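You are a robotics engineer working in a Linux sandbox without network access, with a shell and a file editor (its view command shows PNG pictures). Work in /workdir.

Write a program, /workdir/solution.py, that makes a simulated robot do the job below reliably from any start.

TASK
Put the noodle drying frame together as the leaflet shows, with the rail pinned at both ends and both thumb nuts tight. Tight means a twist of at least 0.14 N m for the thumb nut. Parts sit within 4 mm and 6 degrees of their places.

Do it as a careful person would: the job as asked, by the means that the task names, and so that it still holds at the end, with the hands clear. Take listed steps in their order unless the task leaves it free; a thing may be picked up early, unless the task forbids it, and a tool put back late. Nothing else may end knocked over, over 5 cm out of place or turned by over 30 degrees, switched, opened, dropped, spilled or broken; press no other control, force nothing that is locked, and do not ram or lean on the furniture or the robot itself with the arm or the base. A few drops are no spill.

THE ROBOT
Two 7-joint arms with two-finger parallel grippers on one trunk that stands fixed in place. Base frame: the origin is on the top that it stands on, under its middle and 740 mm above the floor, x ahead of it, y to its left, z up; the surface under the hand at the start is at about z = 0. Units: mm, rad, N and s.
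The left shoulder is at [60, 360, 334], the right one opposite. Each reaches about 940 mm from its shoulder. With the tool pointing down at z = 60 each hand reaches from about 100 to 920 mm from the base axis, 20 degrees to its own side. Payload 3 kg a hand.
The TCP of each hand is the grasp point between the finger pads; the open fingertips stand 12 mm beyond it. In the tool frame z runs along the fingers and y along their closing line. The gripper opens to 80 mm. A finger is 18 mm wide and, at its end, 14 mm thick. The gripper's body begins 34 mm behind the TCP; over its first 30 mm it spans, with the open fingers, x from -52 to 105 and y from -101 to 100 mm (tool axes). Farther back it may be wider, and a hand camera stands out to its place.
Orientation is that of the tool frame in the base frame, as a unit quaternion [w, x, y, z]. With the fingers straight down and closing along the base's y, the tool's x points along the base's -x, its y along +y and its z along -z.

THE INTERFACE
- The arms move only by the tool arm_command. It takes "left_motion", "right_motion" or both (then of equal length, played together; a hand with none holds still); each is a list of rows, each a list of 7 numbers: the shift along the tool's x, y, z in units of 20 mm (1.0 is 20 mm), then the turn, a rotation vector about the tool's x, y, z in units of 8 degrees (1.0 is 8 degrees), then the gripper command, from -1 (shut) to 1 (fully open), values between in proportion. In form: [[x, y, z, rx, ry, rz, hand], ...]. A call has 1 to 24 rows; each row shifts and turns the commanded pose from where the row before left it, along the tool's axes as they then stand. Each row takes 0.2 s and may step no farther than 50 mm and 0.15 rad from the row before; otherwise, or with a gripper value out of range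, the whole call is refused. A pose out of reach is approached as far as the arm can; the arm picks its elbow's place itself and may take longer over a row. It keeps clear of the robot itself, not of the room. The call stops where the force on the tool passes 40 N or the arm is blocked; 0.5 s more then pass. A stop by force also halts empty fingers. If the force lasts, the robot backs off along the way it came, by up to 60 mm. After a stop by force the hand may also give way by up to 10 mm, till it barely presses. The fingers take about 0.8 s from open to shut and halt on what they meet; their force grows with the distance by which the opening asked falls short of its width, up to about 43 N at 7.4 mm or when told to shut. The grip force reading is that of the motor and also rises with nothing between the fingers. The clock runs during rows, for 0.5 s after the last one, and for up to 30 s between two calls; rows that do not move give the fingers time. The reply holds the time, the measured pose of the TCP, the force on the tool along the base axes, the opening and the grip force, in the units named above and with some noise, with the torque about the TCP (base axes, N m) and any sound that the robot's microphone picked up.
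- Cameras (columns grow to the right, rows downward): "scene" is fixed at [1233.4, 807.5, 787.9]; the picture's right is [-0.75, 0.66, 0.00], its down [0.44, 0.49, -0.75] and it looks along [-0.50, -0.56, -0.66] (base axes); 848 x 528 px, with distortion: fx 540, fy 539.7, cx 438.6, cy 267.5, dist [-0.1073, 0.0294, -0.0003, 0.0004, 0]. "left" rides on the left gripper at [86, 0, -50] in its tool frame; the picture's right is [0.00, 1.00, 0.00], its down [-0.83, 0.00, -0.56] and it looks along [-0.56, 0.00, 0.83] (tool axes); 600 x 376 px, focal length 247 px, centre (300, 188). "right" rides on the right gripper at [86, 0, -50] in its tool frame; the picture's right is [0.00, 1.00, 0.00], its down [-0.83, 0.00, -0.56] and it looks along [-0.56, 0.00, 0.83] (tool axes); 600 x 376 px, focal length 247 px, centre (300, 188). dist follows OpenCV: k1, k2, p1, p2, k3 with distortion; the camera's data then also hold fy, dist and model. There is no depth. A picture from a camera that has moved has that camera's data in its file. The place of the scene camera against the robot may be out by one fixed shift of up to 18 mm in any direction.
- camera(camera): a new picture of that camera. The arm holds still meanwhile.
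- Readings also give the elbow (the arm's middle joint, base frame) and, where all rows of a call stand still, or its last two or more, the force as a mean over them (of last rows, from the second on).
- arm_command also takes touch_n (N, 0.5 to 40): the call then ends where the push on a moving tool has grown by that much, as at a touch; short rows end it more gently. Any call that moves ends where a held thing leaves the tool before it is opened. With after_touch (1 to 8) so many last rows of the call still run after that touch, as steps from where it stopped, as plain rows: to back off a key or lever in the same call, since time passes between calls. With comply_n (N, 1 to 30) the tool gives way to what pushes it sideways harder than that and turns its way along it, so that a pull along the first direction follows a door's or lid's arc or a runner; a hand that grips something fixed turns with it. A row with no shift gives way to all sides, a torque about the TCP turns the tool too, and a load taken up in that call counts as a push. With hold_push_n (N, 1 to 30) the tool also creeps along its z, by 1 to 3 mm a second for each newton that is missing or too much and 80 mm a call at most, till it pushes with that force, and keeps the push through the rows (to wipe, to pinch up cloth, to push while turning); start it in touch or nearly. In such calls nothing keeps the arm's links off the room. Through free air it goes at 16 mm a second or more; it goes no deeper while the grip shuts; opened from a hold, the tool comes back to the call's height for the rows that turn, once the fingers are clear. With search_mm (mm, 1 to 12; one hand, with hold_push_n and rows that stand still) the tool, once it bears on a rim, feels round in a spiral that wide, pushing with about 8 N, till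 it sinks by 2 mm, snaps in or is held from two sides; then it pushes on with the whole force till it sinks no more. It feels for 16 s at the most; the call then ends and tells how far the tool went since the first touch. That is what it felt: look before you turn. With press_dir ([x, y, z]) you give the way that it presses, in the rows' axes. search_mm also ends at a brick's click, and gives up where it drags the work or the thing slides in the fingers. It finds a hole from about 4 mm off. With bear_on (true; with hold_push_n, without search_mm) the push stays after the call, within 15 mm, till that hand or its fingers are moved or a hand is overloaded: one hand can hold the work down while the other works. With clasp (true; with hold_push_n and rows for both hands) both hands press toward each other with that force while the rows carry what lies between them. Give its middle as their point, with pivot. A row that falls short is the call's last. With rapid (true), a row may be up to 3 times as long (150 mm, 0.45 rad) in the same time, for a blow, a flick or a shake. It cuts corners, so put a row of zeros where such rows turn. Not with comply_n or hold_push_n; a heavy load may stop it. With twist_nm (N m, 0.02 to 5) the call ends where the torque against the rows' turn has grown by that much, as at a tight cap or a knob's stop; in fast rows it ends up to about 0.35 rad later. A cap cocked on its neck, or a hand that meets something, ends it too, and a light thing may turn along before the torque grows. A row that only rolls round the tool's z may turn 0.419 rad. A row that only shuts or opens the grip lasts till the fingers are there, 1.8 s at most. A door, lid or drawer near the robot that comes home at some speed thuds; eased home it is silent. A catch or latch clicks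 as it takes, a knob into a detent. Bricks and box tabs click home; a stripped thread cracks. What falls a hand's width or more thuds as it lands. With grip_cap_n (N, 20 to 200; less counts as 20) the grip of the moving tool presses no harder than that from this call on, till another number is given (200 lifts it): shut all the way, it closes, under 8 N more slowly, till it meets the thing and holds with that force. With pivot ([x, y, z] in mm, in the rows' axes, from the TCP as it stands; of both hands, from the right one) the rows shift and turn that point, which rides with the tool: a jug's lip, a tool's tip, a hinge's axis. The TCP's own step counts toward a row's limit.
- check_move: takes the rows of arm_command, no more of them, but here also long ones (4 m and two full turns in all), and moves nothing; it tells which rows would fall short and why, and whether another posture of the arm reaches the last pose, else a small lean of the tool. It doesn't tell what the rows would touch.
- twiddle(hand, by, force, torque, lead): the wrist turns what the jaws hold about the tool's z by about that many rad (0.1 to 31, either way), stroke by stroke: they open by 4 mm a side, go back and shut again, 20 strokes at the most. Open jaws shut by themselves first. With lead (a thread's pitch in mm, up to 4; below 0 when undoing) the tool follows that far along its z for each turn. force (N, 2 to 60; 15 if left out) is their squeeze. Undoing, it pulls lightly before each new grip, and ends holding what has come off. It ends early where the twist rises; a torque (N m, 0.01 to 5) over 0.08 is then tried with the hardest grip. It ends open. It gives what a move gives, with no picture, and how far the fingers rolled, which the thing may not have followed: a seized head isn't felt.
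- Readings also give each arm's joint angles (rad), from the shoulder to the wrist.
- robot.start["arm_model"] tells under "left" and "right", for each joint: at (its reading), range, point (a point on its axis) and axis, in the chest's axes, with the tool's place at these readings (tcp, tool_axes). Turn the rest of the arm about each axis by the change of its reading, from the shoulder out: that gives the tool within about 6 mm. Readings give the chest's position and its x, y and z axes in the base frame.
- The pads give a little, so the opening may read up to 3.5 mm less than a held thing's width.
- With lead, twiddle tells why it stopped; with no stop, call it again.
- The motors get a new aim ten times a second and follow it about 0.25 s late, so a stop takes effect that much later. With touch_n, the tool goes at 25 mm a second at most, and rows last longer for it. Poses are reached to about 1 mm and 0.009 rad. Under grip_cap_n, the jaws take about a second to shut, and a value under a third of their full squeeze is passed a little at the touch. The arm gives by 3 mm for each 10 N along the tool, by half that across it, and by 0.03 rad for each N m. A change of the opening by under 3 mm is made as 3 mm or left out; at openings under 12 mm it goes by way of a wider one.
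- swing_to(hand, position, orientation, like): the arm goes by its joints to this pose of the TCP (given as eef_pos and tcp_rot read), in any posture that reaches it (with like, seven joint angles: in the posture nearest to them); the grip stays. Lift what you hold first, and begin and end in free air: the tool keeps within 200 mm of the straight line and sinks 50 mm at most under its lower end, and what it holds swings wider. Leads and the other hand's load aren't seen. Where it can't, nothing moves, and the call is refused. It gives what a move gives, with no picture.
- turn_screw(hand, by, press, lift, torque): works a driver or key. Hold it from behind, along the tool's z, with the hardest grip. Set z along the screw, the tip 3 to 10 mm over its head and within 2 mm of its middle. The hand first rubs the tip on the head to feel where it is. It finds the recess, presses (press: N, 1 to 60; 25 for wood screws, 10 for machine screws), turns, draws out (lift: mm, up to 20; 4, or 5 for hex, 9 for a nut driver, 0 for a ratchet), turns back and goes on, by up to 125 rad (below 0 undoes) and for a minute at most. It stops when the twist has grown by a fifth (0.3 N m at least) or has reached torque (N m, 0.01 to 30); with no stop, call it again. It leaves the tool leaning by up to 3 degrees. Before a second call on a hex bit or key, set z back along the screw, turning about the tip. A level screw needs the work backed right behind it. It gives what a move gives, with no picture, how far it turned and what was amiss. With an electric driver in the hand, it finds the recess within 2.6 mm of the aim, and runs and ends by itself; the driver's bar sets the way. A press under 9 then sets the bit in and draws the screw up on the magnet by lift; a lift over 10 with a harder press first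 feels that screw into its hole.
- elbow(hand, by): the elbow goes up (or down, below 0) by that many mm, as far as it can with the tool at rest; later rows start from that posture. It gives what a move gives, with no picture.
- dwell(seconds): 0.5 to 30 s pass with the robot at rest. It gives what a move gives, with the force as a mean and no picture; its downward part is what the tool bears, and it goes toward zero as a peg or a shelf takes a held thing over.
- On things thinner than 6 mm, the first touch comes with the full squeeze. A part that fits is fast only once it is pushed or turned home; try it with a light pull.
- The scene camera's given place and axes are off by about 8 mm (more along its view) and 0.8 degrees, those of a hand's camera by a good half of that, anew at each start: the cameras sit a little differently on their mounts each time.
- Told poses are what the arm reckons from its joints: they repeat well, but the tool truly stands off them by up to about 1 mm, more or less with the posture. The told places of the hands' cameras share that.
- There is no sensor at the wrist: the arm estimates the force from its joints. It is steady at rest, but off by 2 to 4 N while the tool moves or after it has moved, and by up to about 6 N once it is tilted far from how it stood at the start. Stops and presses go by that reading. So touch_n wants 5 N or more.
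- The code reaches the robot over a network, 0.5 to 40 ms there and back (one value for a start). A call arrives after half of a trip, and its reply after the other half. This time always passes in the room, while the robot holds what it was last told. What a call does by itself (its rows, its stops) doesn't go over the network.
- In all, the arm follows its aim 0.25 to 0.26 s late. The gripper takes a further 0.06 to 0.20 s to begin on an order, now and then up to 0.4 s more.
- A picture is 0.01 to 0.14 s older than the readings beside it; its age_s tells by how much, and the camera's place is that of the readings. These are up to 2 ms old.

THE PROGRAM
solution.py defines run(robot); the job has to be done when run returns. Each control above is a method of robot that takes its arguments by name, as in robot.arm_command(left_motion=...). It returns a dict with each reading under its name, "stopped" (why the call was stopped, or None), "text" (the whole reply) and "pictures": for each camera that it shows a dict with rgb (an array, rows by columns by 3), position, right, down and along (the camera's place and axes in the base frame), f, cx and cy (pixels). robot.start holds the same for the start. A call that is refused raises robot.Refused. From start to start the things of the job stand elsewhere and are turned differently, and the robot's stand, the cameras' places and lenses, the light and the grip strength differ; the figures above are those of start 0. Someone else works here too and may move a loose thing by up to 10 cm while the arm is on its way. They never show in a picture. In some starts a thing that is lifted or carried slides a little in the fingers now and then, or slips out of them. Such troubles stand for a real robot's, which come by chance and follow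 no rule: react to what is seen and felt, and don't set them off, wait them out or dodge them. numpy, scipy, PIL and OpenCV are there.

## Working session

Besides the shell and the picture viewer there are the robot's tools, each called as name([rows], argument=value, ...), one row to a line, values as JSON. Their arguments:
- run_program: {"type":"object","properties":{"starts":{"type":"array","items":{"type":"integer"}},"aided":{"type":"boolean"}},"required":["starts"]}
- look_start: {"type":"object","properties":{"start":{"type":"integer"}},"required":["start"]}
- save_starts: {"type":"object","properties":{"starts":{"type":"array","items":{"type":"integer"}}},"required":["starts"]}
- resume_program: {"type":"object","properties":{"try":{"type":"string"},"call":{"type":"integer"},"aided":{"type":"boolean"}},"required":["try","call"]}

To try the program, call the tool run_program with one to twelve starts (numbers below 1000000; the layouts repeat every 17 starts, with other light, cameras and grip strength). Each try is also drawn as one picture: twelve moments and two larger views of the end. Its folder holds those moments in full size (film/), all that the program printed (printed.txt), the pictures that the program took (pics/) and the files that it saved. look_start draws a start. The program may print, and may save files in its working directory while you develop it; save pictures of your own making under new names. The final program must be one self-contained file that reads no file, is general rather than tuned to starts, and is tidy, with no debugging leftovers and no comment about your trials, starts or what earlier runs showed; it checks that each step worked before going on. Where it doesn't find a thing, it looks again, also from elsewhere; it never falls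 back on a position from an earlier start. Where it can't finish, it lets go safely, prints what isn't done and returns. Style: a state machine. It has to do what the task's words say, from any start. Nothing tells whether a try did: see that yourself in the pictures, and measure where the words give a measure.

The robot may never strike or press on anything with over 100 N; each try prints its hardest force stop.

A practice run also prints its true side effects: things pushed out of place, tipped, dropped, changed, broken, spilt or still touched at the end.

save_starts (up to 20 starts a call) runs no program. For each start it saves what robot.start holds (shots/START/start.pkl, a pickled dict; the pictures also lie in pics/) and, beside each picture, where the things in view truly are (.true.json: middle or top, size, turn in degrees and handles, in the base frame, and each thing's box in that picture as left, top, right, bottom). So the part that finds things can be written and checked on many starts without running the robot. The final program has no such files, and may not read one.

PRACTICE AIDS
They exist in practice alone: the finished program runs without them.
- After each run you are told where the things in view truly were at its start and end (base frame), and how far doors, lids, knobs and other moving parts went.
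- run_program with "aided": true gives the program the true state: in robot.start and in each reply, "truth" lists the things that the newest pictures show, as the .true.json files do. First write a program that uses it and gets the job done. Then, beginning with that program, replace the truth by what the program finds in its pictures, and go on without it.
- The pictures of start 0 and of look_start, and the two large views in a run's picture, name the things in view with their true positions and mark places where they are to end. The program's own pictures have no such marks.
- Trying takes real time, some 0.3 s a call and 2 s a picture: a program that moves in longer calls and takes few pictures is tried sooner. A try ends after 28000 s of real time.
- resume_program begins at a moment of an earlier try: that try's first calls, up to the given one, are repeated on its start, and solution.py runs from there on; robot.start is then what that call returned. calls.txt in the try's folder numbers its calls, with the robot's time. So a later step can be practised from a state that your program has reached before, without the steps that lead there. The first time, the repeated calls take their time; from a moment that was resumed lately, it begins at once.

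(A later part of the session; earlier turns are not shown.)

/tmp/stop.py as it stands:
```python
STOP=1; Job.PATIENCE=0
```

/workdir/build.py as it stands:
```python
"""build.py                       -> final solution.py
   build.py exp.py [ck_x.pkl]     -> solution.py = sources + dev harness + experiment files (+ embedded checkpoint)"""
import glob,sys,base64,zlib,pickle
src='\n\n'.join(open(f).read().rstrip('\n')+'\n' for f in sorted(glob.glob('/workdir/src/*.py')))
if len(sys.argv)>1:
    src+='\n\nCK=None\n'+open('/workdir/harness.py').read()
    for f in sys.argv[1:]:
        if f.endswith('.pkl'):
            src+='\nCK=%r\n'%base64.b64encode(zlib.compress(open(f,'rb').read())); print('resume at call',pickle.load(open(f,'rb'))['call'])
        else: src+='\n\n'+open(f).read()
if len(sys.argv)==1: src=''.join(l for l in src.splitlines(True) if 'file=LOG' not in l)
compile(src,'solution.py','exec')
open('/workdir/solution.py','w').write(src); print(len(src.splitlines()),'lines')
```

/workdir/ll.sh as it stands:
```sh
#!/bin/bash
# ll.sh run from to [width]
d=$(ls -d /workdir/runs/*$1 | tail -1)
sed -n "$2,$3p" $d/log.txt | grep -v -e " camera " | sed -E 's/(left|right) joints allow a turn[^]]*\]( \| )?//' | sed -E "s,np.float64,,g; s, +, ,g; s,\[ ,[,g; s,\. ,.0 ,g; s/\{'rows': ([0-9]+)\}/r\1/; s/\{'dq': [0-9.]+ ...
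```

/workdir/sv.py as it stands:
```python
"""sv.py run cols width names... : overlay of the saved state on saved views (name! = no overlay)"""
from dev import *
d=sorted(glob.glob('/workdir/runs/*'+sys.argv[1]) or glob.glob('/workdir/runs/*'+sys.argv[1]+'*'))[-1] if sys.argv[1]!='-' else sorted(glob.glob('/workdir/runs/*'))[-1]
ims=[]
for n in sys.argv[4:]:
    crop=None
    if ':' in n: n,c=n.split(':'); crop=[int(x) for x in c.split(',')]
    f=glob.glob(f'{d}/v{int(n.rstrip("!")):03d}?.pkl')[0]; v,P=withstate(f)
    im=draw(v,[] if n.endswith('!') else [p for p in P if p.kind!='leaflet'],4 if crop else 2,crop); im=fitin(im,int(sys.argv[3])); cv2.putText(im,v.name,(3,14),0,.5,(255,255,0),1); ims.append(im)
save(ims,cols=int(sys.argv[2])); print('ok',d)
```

View /workdir/v/a.png

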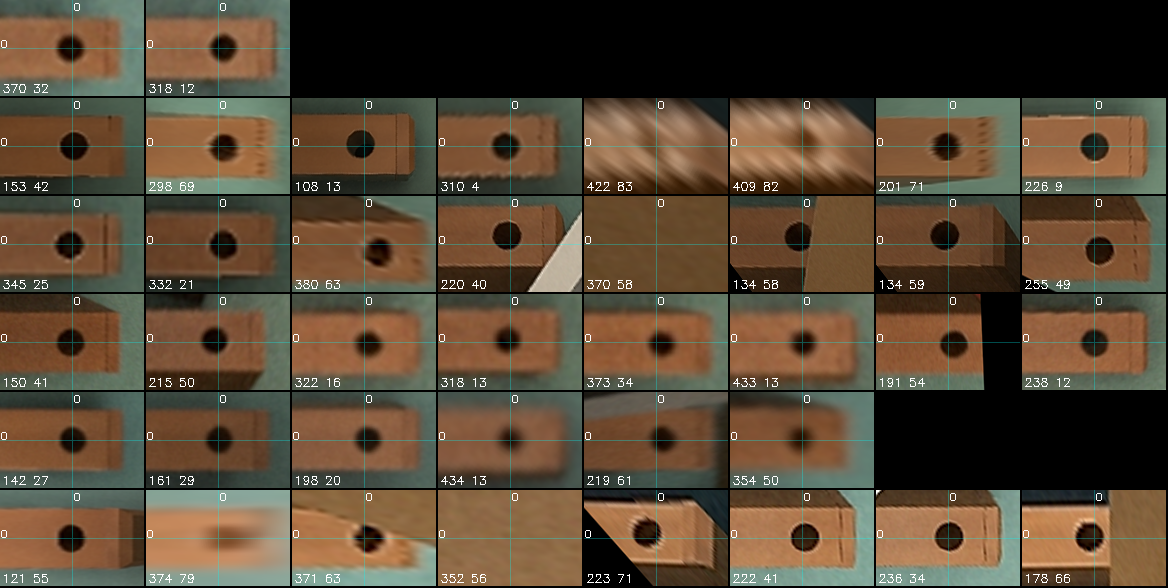

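```bash
cd /workdir && grep -n -e PLAN -e "look tip" -e TROUBLE -e SLID -e " grip " runs/027_start13/log.txt | sed -n 6,48p | tr -s ' ' | cut -c1-210
```

```text
134:PLAN upright left 0.25 [803.37 402.96 8. ] [ -8.85 -0. 55. -147.45 -0.01 -103.23] False cpu 116.0
155: grip upright 1.0 94
162: grip upright 0.97 91
188:PLAN upright left 0.17 [860.46 334.7 8.03] [ -8.83 -0. 55. -147.44 -0.01 -103.25] False cpu 118.0
209: grip upright 1.0 95
216: grip upright 0.99 94
242:PLAN rail right 3.1 [799.3 100.85 9.97] [-140. -0. 6.88 0. 160. 0.02] False cpu 119.4
256:TROUBLE something has been moved
296:PLAN rail left 2.44 [774.85 146. 10. ] [-0. 6.86 0. 89. 15.69 15.69] [552. 446. 152.] cpu 139.6
325: grip rail 1.0 72
339:PLAN rail left 1.32 [552. 446. 152.] [-139.73 0. 7. 0. 155. 0. ] False cpu 141.4
362: grip rail 0.74 35
377: grip rail 0.84 101
379: look tip [-161.1 -0.64 -1.04] w1 [-0.66 -1.11] inhand [-123.28 0.01 65.26 0.05 -154.95 -0.02] plank [634.6 104.09 0.29 0.01 -0.01 80.47]
388: grip rail 0.86 102
390: look tip [-143.43 -0.03 -0.62] w1 [-0.05 -0.67] inhand [-123.15 0.23 65.21 0.05 -154.95 -0.03] plank [634.47 104.01 0.01 0.01 -0.01 80.48]
399: grip rail 0.88 105
401: look tip [-129.84 -0.81 -0.92] w1 [-0.82 -0.95] inhand [-122.88 0.24 65.09 0.08 -154.94 -0.05] plank [634.51 104.06 0.04 0.01 -0.01 80.48]
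410: grip rail 0.86 102
412: look tip [-143.78 -0.79 -1.07] w1 [-0.84 -1.14] inhand [-122.7 0.14 65.01 0.13 -154.93 -0.09] plank [634.53 104.07 0.09 0.01 -0.01 80.49]
421: grip rail 0.87 103
423: look tip [-129.36 -0.12 -0.48] w1 [-0.13 -0.5 ] inhand [-122.5 0.23 64.86 0.09 -154.94 -0.11] plank [634.49 104.08 -0.05 0.01 -0.01 80.47]
432: grip rail 0.85 99
434: look tip [-117.81 -0.46 -2.49] w1 [-0.46 -2.5 ] inhand [-122.04 0.16 65.43 0.12 -154.64 -0.14] plank [634.3 100.83 0.91 0.02 -0.03 80.43]
443: grip rail 0.85 101
445: look tip [-143.71 0.05 0.45] w1 [-0.03 0.46] inhand [-121.93 0.13 65.52 0.14 -154.6 -0.16] plank [633.97 100.55 0.07 0.01 -0.01 80.48]
454: grip rail 0.87 104
456: look tip [-129.27 -0.96 -0.71] w1 [-1.01 -0.71] inhand [-121.82 -0.05 65.5 0.22 -154.57 -0.2 ] plank [634.04 100.59 0.13 0.01 -0.01 80.47]
465: grip rail 0.85 100
467: look tip [-143.54 -0.65 0.1 ] w1 [-0.75 0.07] inhand [-121.81 0.07 65.51 0.16 -154.55 -0.21] plank [633.92 100.46 -0.04 0.01 -0.01 80.49]
476: grip rail 0.87 103
478: look tip [-129.72 -1.33 -0.74] w1 [-1.38 -0.75] inhand [-121.74 -0.08 65.43 0.23 -154.56 -0.24] plank [634.06 100.49 0.17 0.01 -0.01 80.46]
487: grip rail 0.86 101
489: look tip [-142.99 -0.78 -0.07] w1 [-0.88 -0.07] inhand [-121.72 -0.05 65.46 0.21 -154.56 -0.25] plank [634.09 100.61 0.03 0.01 -0.01 80.46]
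498: grip rail 0.87 103
500: look tip [-129.68 -0.75 -0.13] w1 [-0.79 -0.14] inhand [-121.71 -0.02 65.42 0.19 -154.56 -0.28] plank [634.05 100.53 0.12 0.01 -0.01 80.45]
509: grip rail 0.88 101
512: look tip [-121.12 -0.69 -1.96] w1 [-0.7 -1.96] inhand [-121.66 -0.06 65.56 0.22 -154.49 -0.29] plank [633.31 93.06 2.02 0.03 -0.03 80.47]
521: grip rail 0.87 104
523: look tip [-140.63 0.45 -0.5 ] w1 [ 0.36 -0.56] inhand [-121.65 0.06 65.63 0.14 -154.47 -0.31] plank [633.07 95.45 -0.02 0. -0. 80.51]
532: grip rail 0.88 104
534: look tip [-129.05 -1.45 -2.53] w1 [-1.5 -2.55] inhand [-121.66 -0.05 65.59 0.19 -154.48 -0.33] plank [633.28 95.82 0.27 0.01 -0.01 80.47]
543: grip rail 0.87 103
```

```bash
cd /workdir && ./ll.sh 027_start13 355 378 150;  ./ll.sh 027_start13 413 434 150; ./ll.sh 027_start13 500 512 150
```

```text
#161 t=343.6 arm_c l [557.2 447.5 291.4] F[2.5 1.1 -0.3] gap 19.7 r2 
 hardest press of base trunk or arm so far: 37 N
#162 t=344.9 arm_c l [557.1 447.2 346.3] F[0.0 1.1 -1.6] gap 19.7 r4 
 hardest press of base trunk or arm so far: 37 N
STATE join
 = v052l
 grip rail 0.74 35
#164 t=348.3 swing l [671.2 524.5 346.2] F[-0.2 -0.3 -0.4] gap 19.7  
 hardest press of base trunk or arm so far: 37 N
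#165 t=350.0 swing l [709.6 549.6 105.6] F[-0.6 -1.0 0.8] gap 19.7  
 hardest press of base trunk or arm so far: 37 N
#166 t=351.7 swing r [641.0 -475.7 343.9] F[0.3 -1.6 -0.4] gap 79.7  
 hardest press of base trunk or arm so far: 37 N
#167 t=353.9 swing r [696.5 -38.0 235.8] F[-1.2 -0.3 0.0] gap 79.7  
 hardest press of base trunk or arm so far: 37 N
 = v053l
 = v054r
 = v055s
 grip rail 0.84 101
 fit plank 0.97/242 upright 0.93/152,0.86/158 rail 0.86/119
#183 t=360.4 arm_c l [703.8 518.5 104.9] F[0.1 -0.5 0.9] gap 19.7 r3 
 hardest press of base trunk or arm so far: 37 N
 = v065l
 = v066r
 = v067s
 grip rail 0.87 103
 fit plank 0.97/246 upright 0.93/151,0.87/155 rail 0.86/120
 look tip [-129.36 -0.12 -0.48] w1 [-0.13 -0.5 ] inhand [-122.5 0.23 64.86 0.09 -154.94 -0.11] plank [634.49 104.08 -0.05 0.01 -0.01 80.47]
#187 t=362.2 arm_c l [701.6 503.8 105.6] F[0.0 5.2 1.4] gap 19.7 r4 
 hardest press of base trunk or arm so far: 37 N
 = v068l
 = v069r
 = v070s
 grip rail 0.85 99
 fit plank 0.90/261 upright 0.96/145,0.66/157 rail 0.84/116
 look tip [-117.81 -0.46 -2.49] w1 [-0.46 -2.5 ] inhand [-122.04 0.16 65.43 0.12 -154.64 -0.14] plank [634.3 100.83 0.91 0.02 -0.03 80.43]
 look tip [-129.68 -0.75 -0.13] w1 [-0.79 -0.14] inhand [-121.71 -0.02 65.42 0.19 -154.56 -0.28] plank [634.05 100.53 0.12 0.01 -0.01 80.45]
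#215 t=373.9 arm_c l [700.8 499.3 105.2] F[-1.1 3.2 0.6] gap 19.7 r4 
 hardest press of base trunk or arm so far: 37 N
 = v089l
 = v090r
 = v091s
 grip rail 0.88 101
SHIFTED plank [633.61 98.45 1.0 0.02 -0.02 80.5 ] [633.31 93.06 2.02 0.03 -0.03 80.47] 409 616
 fit plank 0.92/260 upright 0.93/144,0.90/157 rail 0.88/115
 look tip [-121.12 -0.69 -1.96] w1 [-0.7 -1.96] inhand [-121.66 -0.06 65.56 0.22 -154.49 -0.29] plank [633.31 93.06 2.02 0.03 -0.03 80.47]
```

```bash
cd /workdir && python3 sv.py 027_start13 2 560 65:200,20,400,170 66:200,110,400,260 68:200,20,400,170 69:200,110,400,260 && echo ok
```

```text
ok /workdir/runs/027_start13
ok
```

View /workdir/v/a.png

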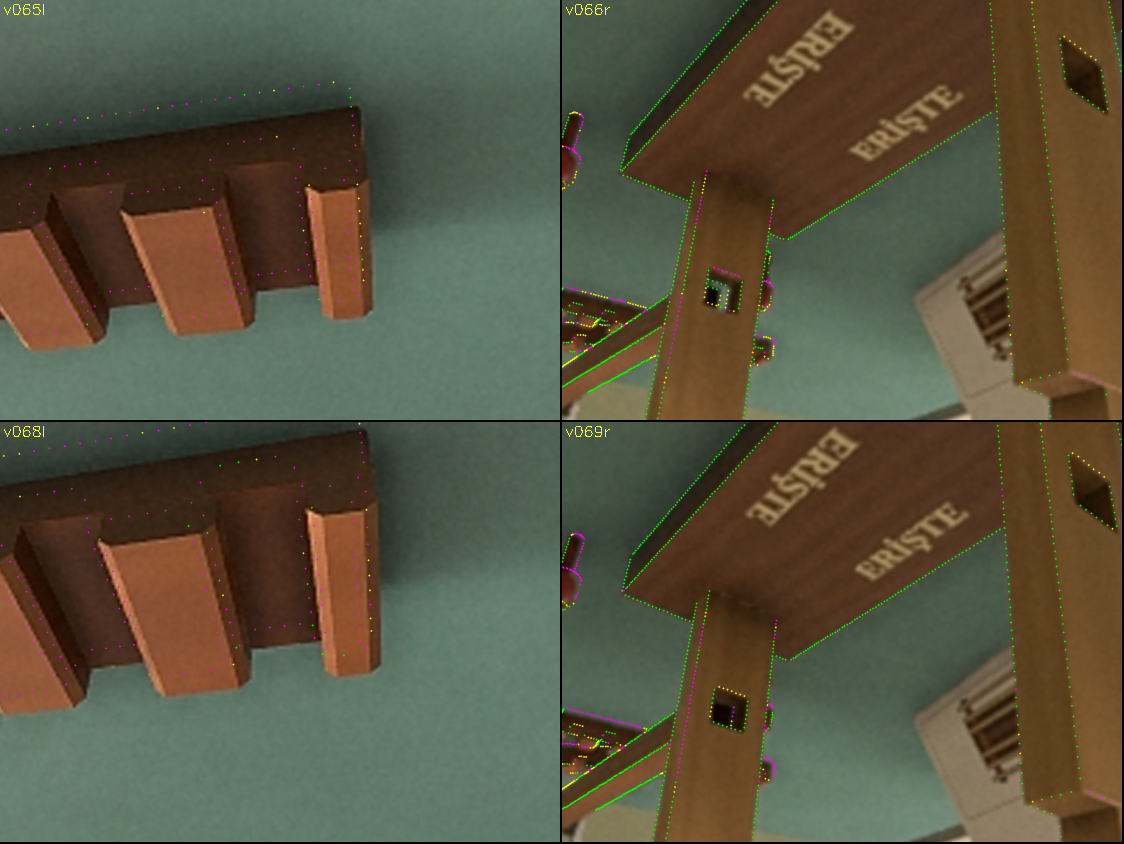

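```bash
cd /workdir && python3 sv.py 027_start13 2 560 65:200,180,400,330 '66:235,195,275,225!' 68:260,190,340,250 '69:235,195,275,225!' && echo ok
```

```text
Traceback (most recent call last):
  File "/workdir/sv.py", line 7, in <module>
    if ':' in n: n,c=n.split(':'); crop=[int(x) for x in c.split(',')]
                                         ~~~^^^
ValueError: invalid literal for int() with base 10: '225!'
```

View /workdir/v/a.png

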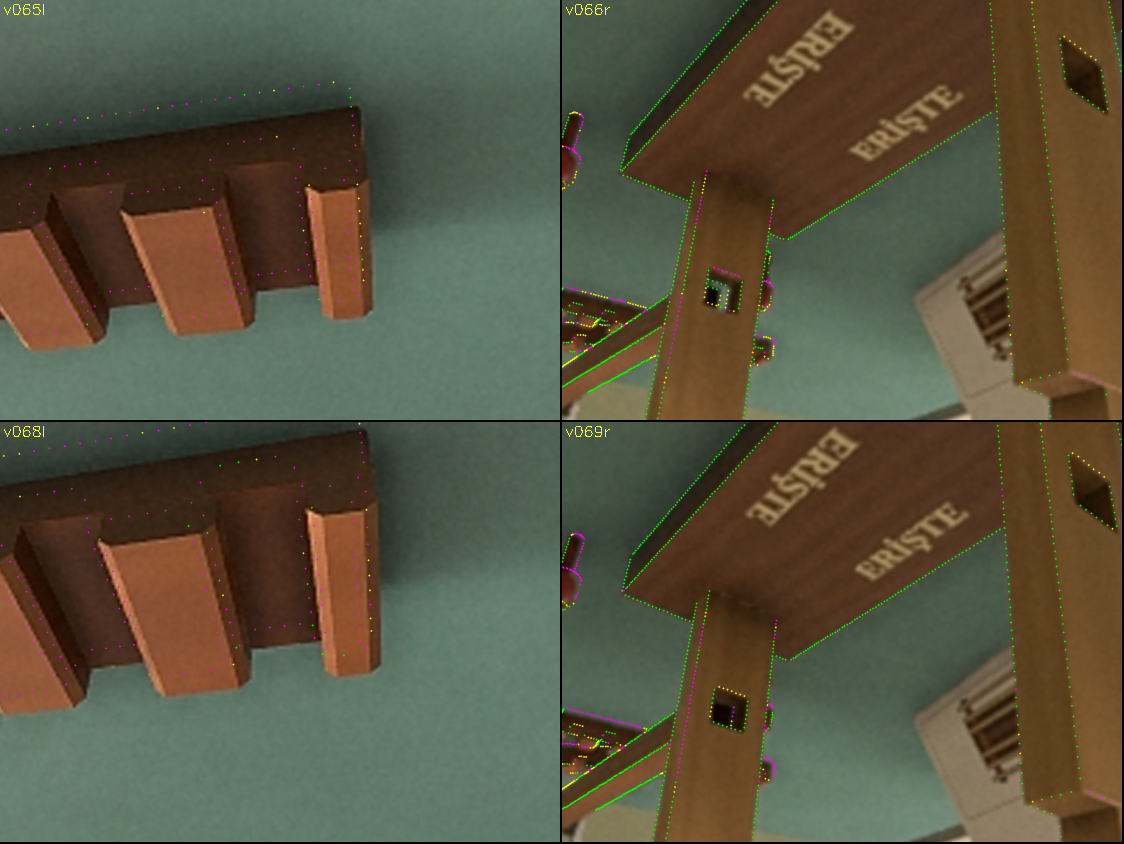

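```bash
cd /workdir && python3 sv.py 027_start13 2 560 65:220,220,380,340 66:230,195,280,232 && echo ok
```

```text
ok /workdir/runs/027_start13
ok
```

View /workdir/v/a.png

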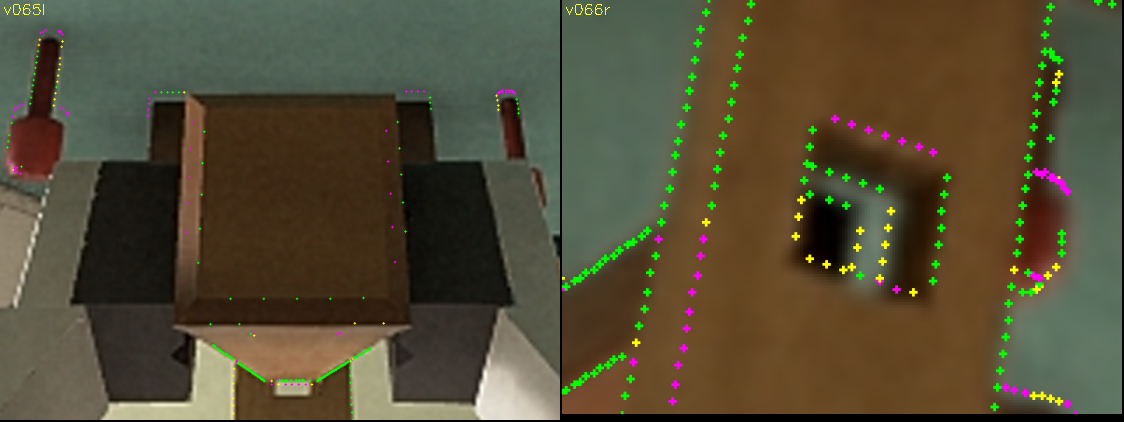

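```bash
cd /workdir && grep -e "look tip" -e TROUBLE runs/027_start13/log.txt | tr -d '[]' | awk '/TROUBLE/{print; next} {if ($3>-127 && $3<-100 || $3>100) print p, "->", $3,$4,$5,"plank",$17,$18,$19; p=$3" "$4" "$5}' | head -30 | cut -c1-120; for r in runs/02[4-7]*; do echo -n "$(basename $r):$(grep -c 'look tip' $r/log.txt) "; done; grep SURVEY runs/027_start13/log.txt runs/026_start13/log.txt | cut -c1-250
```

```text
TROUBLE the left arm did not get there: stopped (left hand): the arm was blocked (forearm on something outside); the com
TROUBLE something has been moved
-129.36 -0.12 -0.48 -> -117.81 -0.46 -2.49 plank 634.3 100.83 0.91
-129.68 -0.75 -0.13 -> -121.12 -0.69 -1.96 plank 633.31 93.06 2.02
-128.86 -0.09 -1.71 -> -120.75 -1.5 -5.25 plank 632.53 88.84 1.87
-129.31 -0.98 -0.84 -> -120.33 -1.03 -0.79 plank 631.77 83.87 0.88
-129.63 0.89 -0.03 -> -121.12 0.23 -1.24 plank 631.04 78.32 1.28
-129.43 -1.27 -1.17 -> -119.69 -2.94 -3.83 plank 630.96 74.88 2.15
TROUBLE the rail does not go through the windows
-129.41 -1.44 -1.09 -> -121.61 -0.89 -2.06 plank 629.51 68.17 1.5
-129.8 -1.15 -0.22 -> -120.7 -2.12 -2.35 plank 629.32 63.91 2.23
-129.32 -0.7 -1.34 -> -121.27 -0.91 -2.32 plank 628.28 58.66 1.52
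-129.24 -1.18 1.29 -> -112.03 -0.38 2.03 plank 628.53 61.41 0.61
88.97 -2.52 -1.93 -> 102.17 -1.24 -0.14 plank 628.45 58.52 0.92
89.75 -1.93 -1.07 -> 102.34 -0.75 -0.81 plank 628.48 58.54 0.9
89.83 -1.52 0.01 -> 102.71 -0.87 0.36 plank 628.41 58.74 0.72
102.71 -0.87 0.36 -> 119.71 -1.47 -1.26 plank 628.38 58.66 0.71
TROUBLE the pin does not go in
TROUBLE the pin does not go in
TROUBLE the pin does not go in
TROUBLE the pin does not go in
TROUBLE the pin does not go in
TROUBLE the pin does not go in
TROUBLE the pin does not go in
TROUBLE the pin does not sit in the fingers as it should
TROUBLE the pin does not go in
TROUBLE the pin does not go in
TROUBLE the pin does not sit in the fingers as it should
024_start0:0 024_start1:0 024_start3:0 024_start4:0 024_start5:0 024_start6:0 025_start0:0 025_start1:0 025_start10:0 025_start2:0 025_start3:0 025_start7:0 025_start8:0 025_start9:0 026_start0:14 026_start11:10 026_start12:0 026_start13:0 026_start14:14 026_start15:14 026_start16:16 026_start4:0 026_start7:10 026_start9:0 027_start0:14 027_start12:10 027_start13:74 027_start18:14 027_start19:16 027_start20:16 027_start22:14 027_start23:10 027_start25:10 027_start27:10 027_start4:14 027_start9:14 runs/027_start13/log.txt:SURVEY 10 plank 0.98/1677 block 0.92/454 upright 0.97/651,0.95/598 rail 0.98/1104 arm 0.96/238,0.96/161 rod 0.94/750,0.99/234,0.94/571,0.98/256,0.92/517,0.97/381 pin 0.95/222,0.91/172 nut 0.97/99,0.99/108 17
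runs/026_start13/log.txt:SURVEY 10 plank 0.98/1672 block 0.92/452 upright 0.97/649,0.94/596 rail 0.98/1105 arm 0.96/164,0.96/269 rod 0.98/256,0.99/233,0.95/747,0.92/521,0.96/385,0.94/578 pin 0.96/222,0.90/175 nut 0.98/98,0.96/106 17
```

```bash
cd /workdir && for r in runs/026_start{0,7,11,14,15,16} runs/027_start{0,4,9,12,18,19,20,22,23,25,27}; do echo -n "${r:5}: "; grep -e "look tip" $r/log.txt | tr -d '[]' | awk '{if ($3>-165) printf "%d:%.1f,%.1f ", $3,$4,$5}' | cut -c1-200; echo; done
```

```text
026_start0: -160:-0.4,-0.3 -143:0.8,-0.8 -129:1.1,-1.0 -143:1.0,-0.8 -130:1.1,0.3 -143:0.6,0.3 -129:0.3,0.3 -112:0.9,0.8 -70:1.1,0.7 -20:1.2,0.9 35:0.5,0.6 88:0.0,-0.3 101:-0.1,-0.3 118:0.1,-0.0 

026_start7: -160:1.3,0.9 -149:1.7,-21.1 -129:-0.8,0.4 -111:-0.2,0.4 -69:-0.5,-0.2 -19:-0.9,-0.7 36:-0.9,0.7 88:-0.5,0.9 102:0.7,-0.1 119:0.9,-0.6 

026_start11: -160:0.7,-1.3 -144:-0.1,-0.9 -130:0.2,-0.2 -113:-0.2,-0.2 -70:0.0,-0.2 -19:-0.2,-0.2 34:-0.6,0.2 87:-0.3,0.8 101:0.2,-0.7 118:-0.2,0.8 

026_start14: -163:-1.3,-24.9 -144:-0.8,-1.4 -130:-1.2,-1.1 -144:-0.9,-1.0 -130:-0.7,-0.7 -112:-1.2,0.2 -70:-0.7,0.2 -19:-1.0,0.2 35:0.6,-0.8 88:0.5,0.1 101:1.1,0.3 88:0.8,-0.2 102:0.9,0.2 118:1.1,0.4 

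026_start15: -161:-0.7,0.3 -143:0.0,0.7 -129:-0.1,0.4 -112:0.1,0.3 -69:0.5,1.1 -18:-0.1,0.0 35:-1.0,0.5 88:-4.5,-1.0 101:-1.6,-0.7 89:-2.2,-0.9 102:-1.1,-0.9 88:-1.7,-0.6 101:-1.2,-0.6 118:-0.9,-0.5 

026_start16: -161:-0.2,1.1 -145:0.1,0.1 -130:-1.1,-1.3 -144:-0.5,-1.3 -131:-0.3,-1.7 -144:-0.5,-0.3 -131:-0.2,-1.0 -114:-0.4,0.1 -70:-0.9,-0.0 -20:-1.1,0.1 34:-0.7,1.6 87:-0.1,1.6 101:-0.2,1.1 88:0.4,1.1 100:-0.1,

027_start0: -162:0.4,0.7 -144:0.9,0.9 -129:0.0,0.3 -112:-0.3,0.1 -69:0.1,0.4 -20:0.3,-0.1 34:0.4,1.1 87:0.2,0.3 101:-0.3,1.4 88:-0.9,0.1 101:-0.0,1.6 88:-1.0,0.2 99:-0.8,1.5 117:-0.6,-0.5 

027_start4: -163:-2.8,-1.1 -145:-0.7,-1.3 -131:-0.5,-1.1 -145:-1.1,-1.6 -132:-1.0,-1.4 -145:-1.6,-0.6 -131:-1.0,-1.1 -113:0.4,-0.6 -70:0.9,-0.4 -20:0.9,-0.8 33:0.8,0.6 88:1.2,-1.2 101:0.7,0.0 117:-0.5,-0.8 

027_start9: -161:-0.9,-1.1 -144:-0.7,0.3 -130:0.0,-0.6 -113:-0.1,0.7 -70:-1.1,-0.4 -20:-1.6,-0.4 34:-2.7,1.2 87:-1.5,0.4 100:-2.0,0.1 88:-1.9,0.8 100:-1.7,0.1 87:-1.9,0.2 100:-1.9,0.3 117:-1.5,-0.0 

027_start12: -162:0.2,0.4 -143:-0.3,0.1 -130:-0.4,-0.1 -112:-0.8,0.9 -70:-0.1,0.1 -19:0.9,-0.1 34:2.9,-1.0 87:2.7,0.1 100:-0.3,0.5 118:-0.5,0.9 

027_start18: -162:-1.1,-0.6 -145:-0.9,-1.3 -130:-1.2,0.4 -144:-1.1,0.6 -130:-1.1,0.6 -144:-0.9,1.0 -130:-0.7,0.2 -113:-0.9,0.8 -69:-0.6,0.3 -19:-0.7,-0.0 35:-1.8,0.9 87:0.3,-0.1 102:-0.2,0.0 118:0.1,-0.6 

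027_start19: -162:0.1,-0.8 -145:-0.8,-0.8 -130:-0.9,-1.6 -145:-1.1,-1.4 -129:-1.3,-2.0 -145:-1.2,-1.2 -129:-1.2,-1.1 -113:-0.1,-0.3 -70:-0.4,-0.2 -21:-1.2,-0.1 34:0.3,1.3 87:0.6,1.4 101:0.7,2.2 87:0.5,0.9 100:0.3,

027_start20: -160:1.2,0.6 -143:0.9,1.1 -129:1.7,0.6 -143:2.0,1.7 -129:1.3,1.8 -143:1.7,0.6 -129:1.9,1.1 -113:1.3,1.0 -70:1.4,0.5 -20:1.3,1.4 35:1.1,-0.3 88:1.4,-1.3 102:1.1,-1.7 89:1.8,0.2 101:-0.4,0.1 118:-0.0,0.

027_start22: -163:1.6,0.1 -144:2.0,0.0 -130:1.9,-0.0 -144:1.4,0.3 -130:-0.1,1.2 -143:1.8,0.0 -130:1.9,0.3 -112:0.9,0.4 -69:0.5,-0.1 -19:0.5,-0.0 34:0.2,0.6 88:-1.0,-0.0 101:-0.8,-0.3 119:-1.5,-1.1 

027_start23: -163:-1.3,-11.2 -144:-0.9,-0.1 -130:-0.3,-0.6 -113:0.1,0.3 -70:-0.3,-0.1 -21:-0.8,-0.9 34:-0.0,0.7 86:1.0,1.8 100:-0.8,0.8 117:-0.1,0.6 

027_start25: -162:1.1,-0.6 -144:-0.0,-0.1 -130:0.0,-0.0 -113:0.0,-0.2 -69:-0.1,-0.2 -19:-0.2,-0.1 35:-0.7,0.2 88:-1.5,-0.1 102:0.1,1.0 118:-0.7,-0.6 

027_start27: -144:0.7,0.6 -129:0.5,0.6 -112:0.7,0.2 -70:0.3,0.4 -20:-0.1,0.5 35:-0.1,0.8 87:-0.7,1.2 101:-0.5,0.8 118:-0.8,1.0 
```

```bash
cd /workdir && for r in 19 22 18 23; do echo "== $r"; grep -n -e "REACH rail" -e "seated rail" -e "seated pin" -e "SHIFTED rail" -e "inspect rail" -e "aim inhand.* 9[78]\.[0-9]* .*" -e "home" -e "entered pin" runs/027_start$r/log.txt | tr -s ' ' | awk '/REACH rail/{on=1} /seated pin/{n++} {if (on && n<2 || /rail/ || /seated pin/) print}' | sed -E 's/aim inhand \[[^]]*\]/aim/' | cut -c1-130 | head -22; done
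```

```text
== 19
376:REACH rail right 0.27 [-22.3 -0.76 -0.03] [-157. 0. 7.18 -0. 155.02 -0.01]
389:seated rail [-0.53 0.11 0.05 0.04 0.01 -0.12] host [644.95 156.08 -0.48 0.02 -0.01 82.82]
416: aim host [ 0.09 0.47 98. -0.12 -0. -0.16]
420:entered pin False [-0.3 0.2 23.2] [-0.9 0.3 0.3]
422:home [-0.2 0.1 -0.1] [-1. -0.1 3. ]
431:seated pin [ 0.93 0.2 1.85 -0.45 1.53 0. ] host [-1.42 0.31 97.85 -0.31 -0.01 -0.17]
463: aim host [ 1.23 0.02 97.54 -0.61 -0.04 0.11]
467:entered pin False [-1.5 0.4 23. ] [-0.4 -0.1 2.1]
469:home [-1.3 -0.2 1.1] [-1.9 -0.1 6.9]
480:seated pin [-0.12 0.01 0.15 0.25 0.19 -0. ] host [ 0.27 0.3 97.65 -0.5 0.07 -0.09]
729:SHIFTED rail [ 2.7 -0.07 97.76 0.18 -0.06 0.13] [-1.58 -0. 97.54 0.15 -0.09 0.12] 501 542
== 22
442:REACH rail left 0.4 [22.61 -0.26 -0.03] [ 157. -0. 7.18 -175.73 -0. 38.95]
455:seated rail [ 0.78 -0.09 -0.46 0.07 0. 0.16] host [592.88 136.21 -0.43 -0.02 0.01 104.01]
484: aim host [ 0.91 -0.88 98.2 -0.71 0.07 -0.03]
488:entered pin False [-0.9 -0.1 22.8] [-0.6 -2.2 1.1]
490:home [-0.9 -0.3 0.8] [-1.2 0.3 5.9]
501:seated pin [-0.08 -0.46 0.63 0.44 0.2 0. ] host [ 0.28 -0.55 98.2 -0.55 -0.09 -0.09]
530:SHIFTED rail [-0.14 0.43 97.63 1.24 -0.27 0.02] [-0.94 0.59 97.54 1.67 -0.34 -0. ] 466 488
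532: aim host [-0.94 0.59 97.54 1.67 -0.34 -0. ]
536:entered pin False [ 0.2 -0.1 22.7] [-1.8 0.4 -0.6]
538:home [-0.2 -0.4 2.6] [-2.4 0.8 7.1]
546: aim host [-1.4 1.15 97.65 1.63 -0.37 -0.06]
550:entered pin True [ 1.4 -0.2 31.7] [ 0.4 -1.1 2.9]
558: aim host [-1.61 1.17 97.48 1.67 -0.34 -0.12]
562:entered pin True [ 1.7 -1.2 31.9] [0.2 1.2 2.4]
570: aim host [-2.4 1.36 97.58 1.64 -0.4 0. ]
574:entered pin True [ 1.9 -0.3 31.2] [ 0.5 -0.6 4.3]
582: aim host [-5.24 0.71 97.21 1.71 -0.33 -0.15]
586:entered pin False [ 5.6 1.1 22.1] [ 0.4 -0.4 -0.3]
588:home [5.3 0.6 1.9] [-1.7 -2.7 3.4]
600:seated pin [-0.14 0.15 0.31 -0.16 -0.3 0. ] host [ 1.18 0.92 97.68 1.2 -0.01 -0.26]
809:SHIFTED rail [-0.14 -0.09 98.02 -0.23 -0.08 -0.16] [ 1.25 -0.12 97.97 -0.25 -0.16 -0.2 ] 855 863
== 18
422:REACH rail right 0.14 [-23.85 -0.35 -0.12] [-157. -0. 7.18 0. 155.02 0. ]
435:seated rail [-0.53 -0.07 0.03 0.28 -0.04 0.05] host [630.87 128.19 0.01 0.02 -0.01 84.22]
471: inspect rail [ 1.15 0.36 -0.12 0.26 0.04 0.05] 0.89 187 [0.98 0.81]
523: aim host [ 1.26 -0.47 98.21 -0.13 0.13 0.17]
527:entered pin False [-0.9 -0.3 23.1] [ 3. -4. 0.8]
529:home [-1.1 -0. 0.8] [ 1.7 -3. 5.9]
540:seated pin [ 0.67 0.15 0.05 -0.35 0.89 0. ] host [-0.85 -0.36 98.31 -0.2 0.11 -0.1 ]
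605: aim host [-0.03 -0.8 98.03 -0.98 -0.1 0.05]
609:entered pin False [ 0.1 -0.2 22.4] [-1.3 0.2 1.9]
611:home [ 0.6 -0.3 1. ] [-2.4 -0.4 4.9]
622:seated pin [ 0.05 -0.25 0.19 -0.31 -0.4 -0. ] host [ 0.45 -0.98 98.23 -0.95 0.03 0.12]
== 23
383:REACH rail right 0.8 [-22.6 0.33 -0.03] [-156.99 -0. 7.18 0. 155.06 0.01]
396:seated rail [ 0.02 -0.18 -0.17 0.05 0.04 0.06] host [645.04 166.9 -0.41 0.03 -0.03 97.51]
427: aim host [ 2.43 -0.93 98.58 -0.17 0.26 -0.02]
431:entered pin False [-2.5 0.3 22.7] [-0.7 -0.1 0. ]
433:home [-2.5 -0.1 1.1] [-2. -1.1 6. ]
444:seated pin [-0.44 -0.33 0.21 0. -0.26 -0. ] host [ 0.86 -1.16 98.46 -0.14 0.13 0. ]
475: aim host [ 0.17 -0.08 97.92 -0.04 -0.06 -0.18]
479:entered pin False [ 0. -0.1 22.7] [-3.8 0.1 -0.4]
481:home [-0.1 -0.5 0.1] [-2.4 0.6 1.3]
492:seated pin [-0.68 -0.3 -0.33 0.35 -0.87 -0. ] host [ 0.87 -0.23 97.9 0.04 -0.08 0.04]
559:SHIFTED rail [-0.38 -0.57 97.88 -0.09 -0.01 0.07] [-2.25 -0.74 97.82 -0.17 -0.04 0.15] 485 493
852:SHIFTED rail [-1.66 -0.01 97.78 0.14 -0.03 0.07] [-3.66 -0.05 97.7 0.78 -0.04 0.18] 526 544
```

```bash
cd /workdir && wc -l src/*.py && cat go.sh ed.py
```

```text
   179 src/a_geometry.py
   271 src/b_shapes.py
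   230 src/c_fitting.py
   256 src/d_finding.py
   234 src/e_arm.py
   109 src/f_hands.py
   280 src/g_cell.py
   357 src/h_picking.py
   448 src/i_joining.py
   143 src/j_job.py
  2507 total
#!/bin/bash
# go.sh STOP [ck.pkl] [PATIENCE]
cd /workdir; echo "STOP=$1; Job.PATIENCE=${3:-2}" > /tmp/stop.py; python3 build.py xj.py /tmp/stop.py ${2#-}
import glob
def path(f): return glob.glob('/workdir/src/'+f.split('.')[0]+'*')[0]
def sub(f,a,b,n=1):
    s=open(path(f)).read()
    assert s.count(a)==n,(f,a,s.count(a))
    open(path(f),'w').write(s.replace(a,b))
def between(f,a,b,new):
    s=open(path(f)).read(); i=s.index(a); j=s.index(b,i) if b else len(s)
    open(path(f),'w').write(s[:i]+new+s[j:])
```

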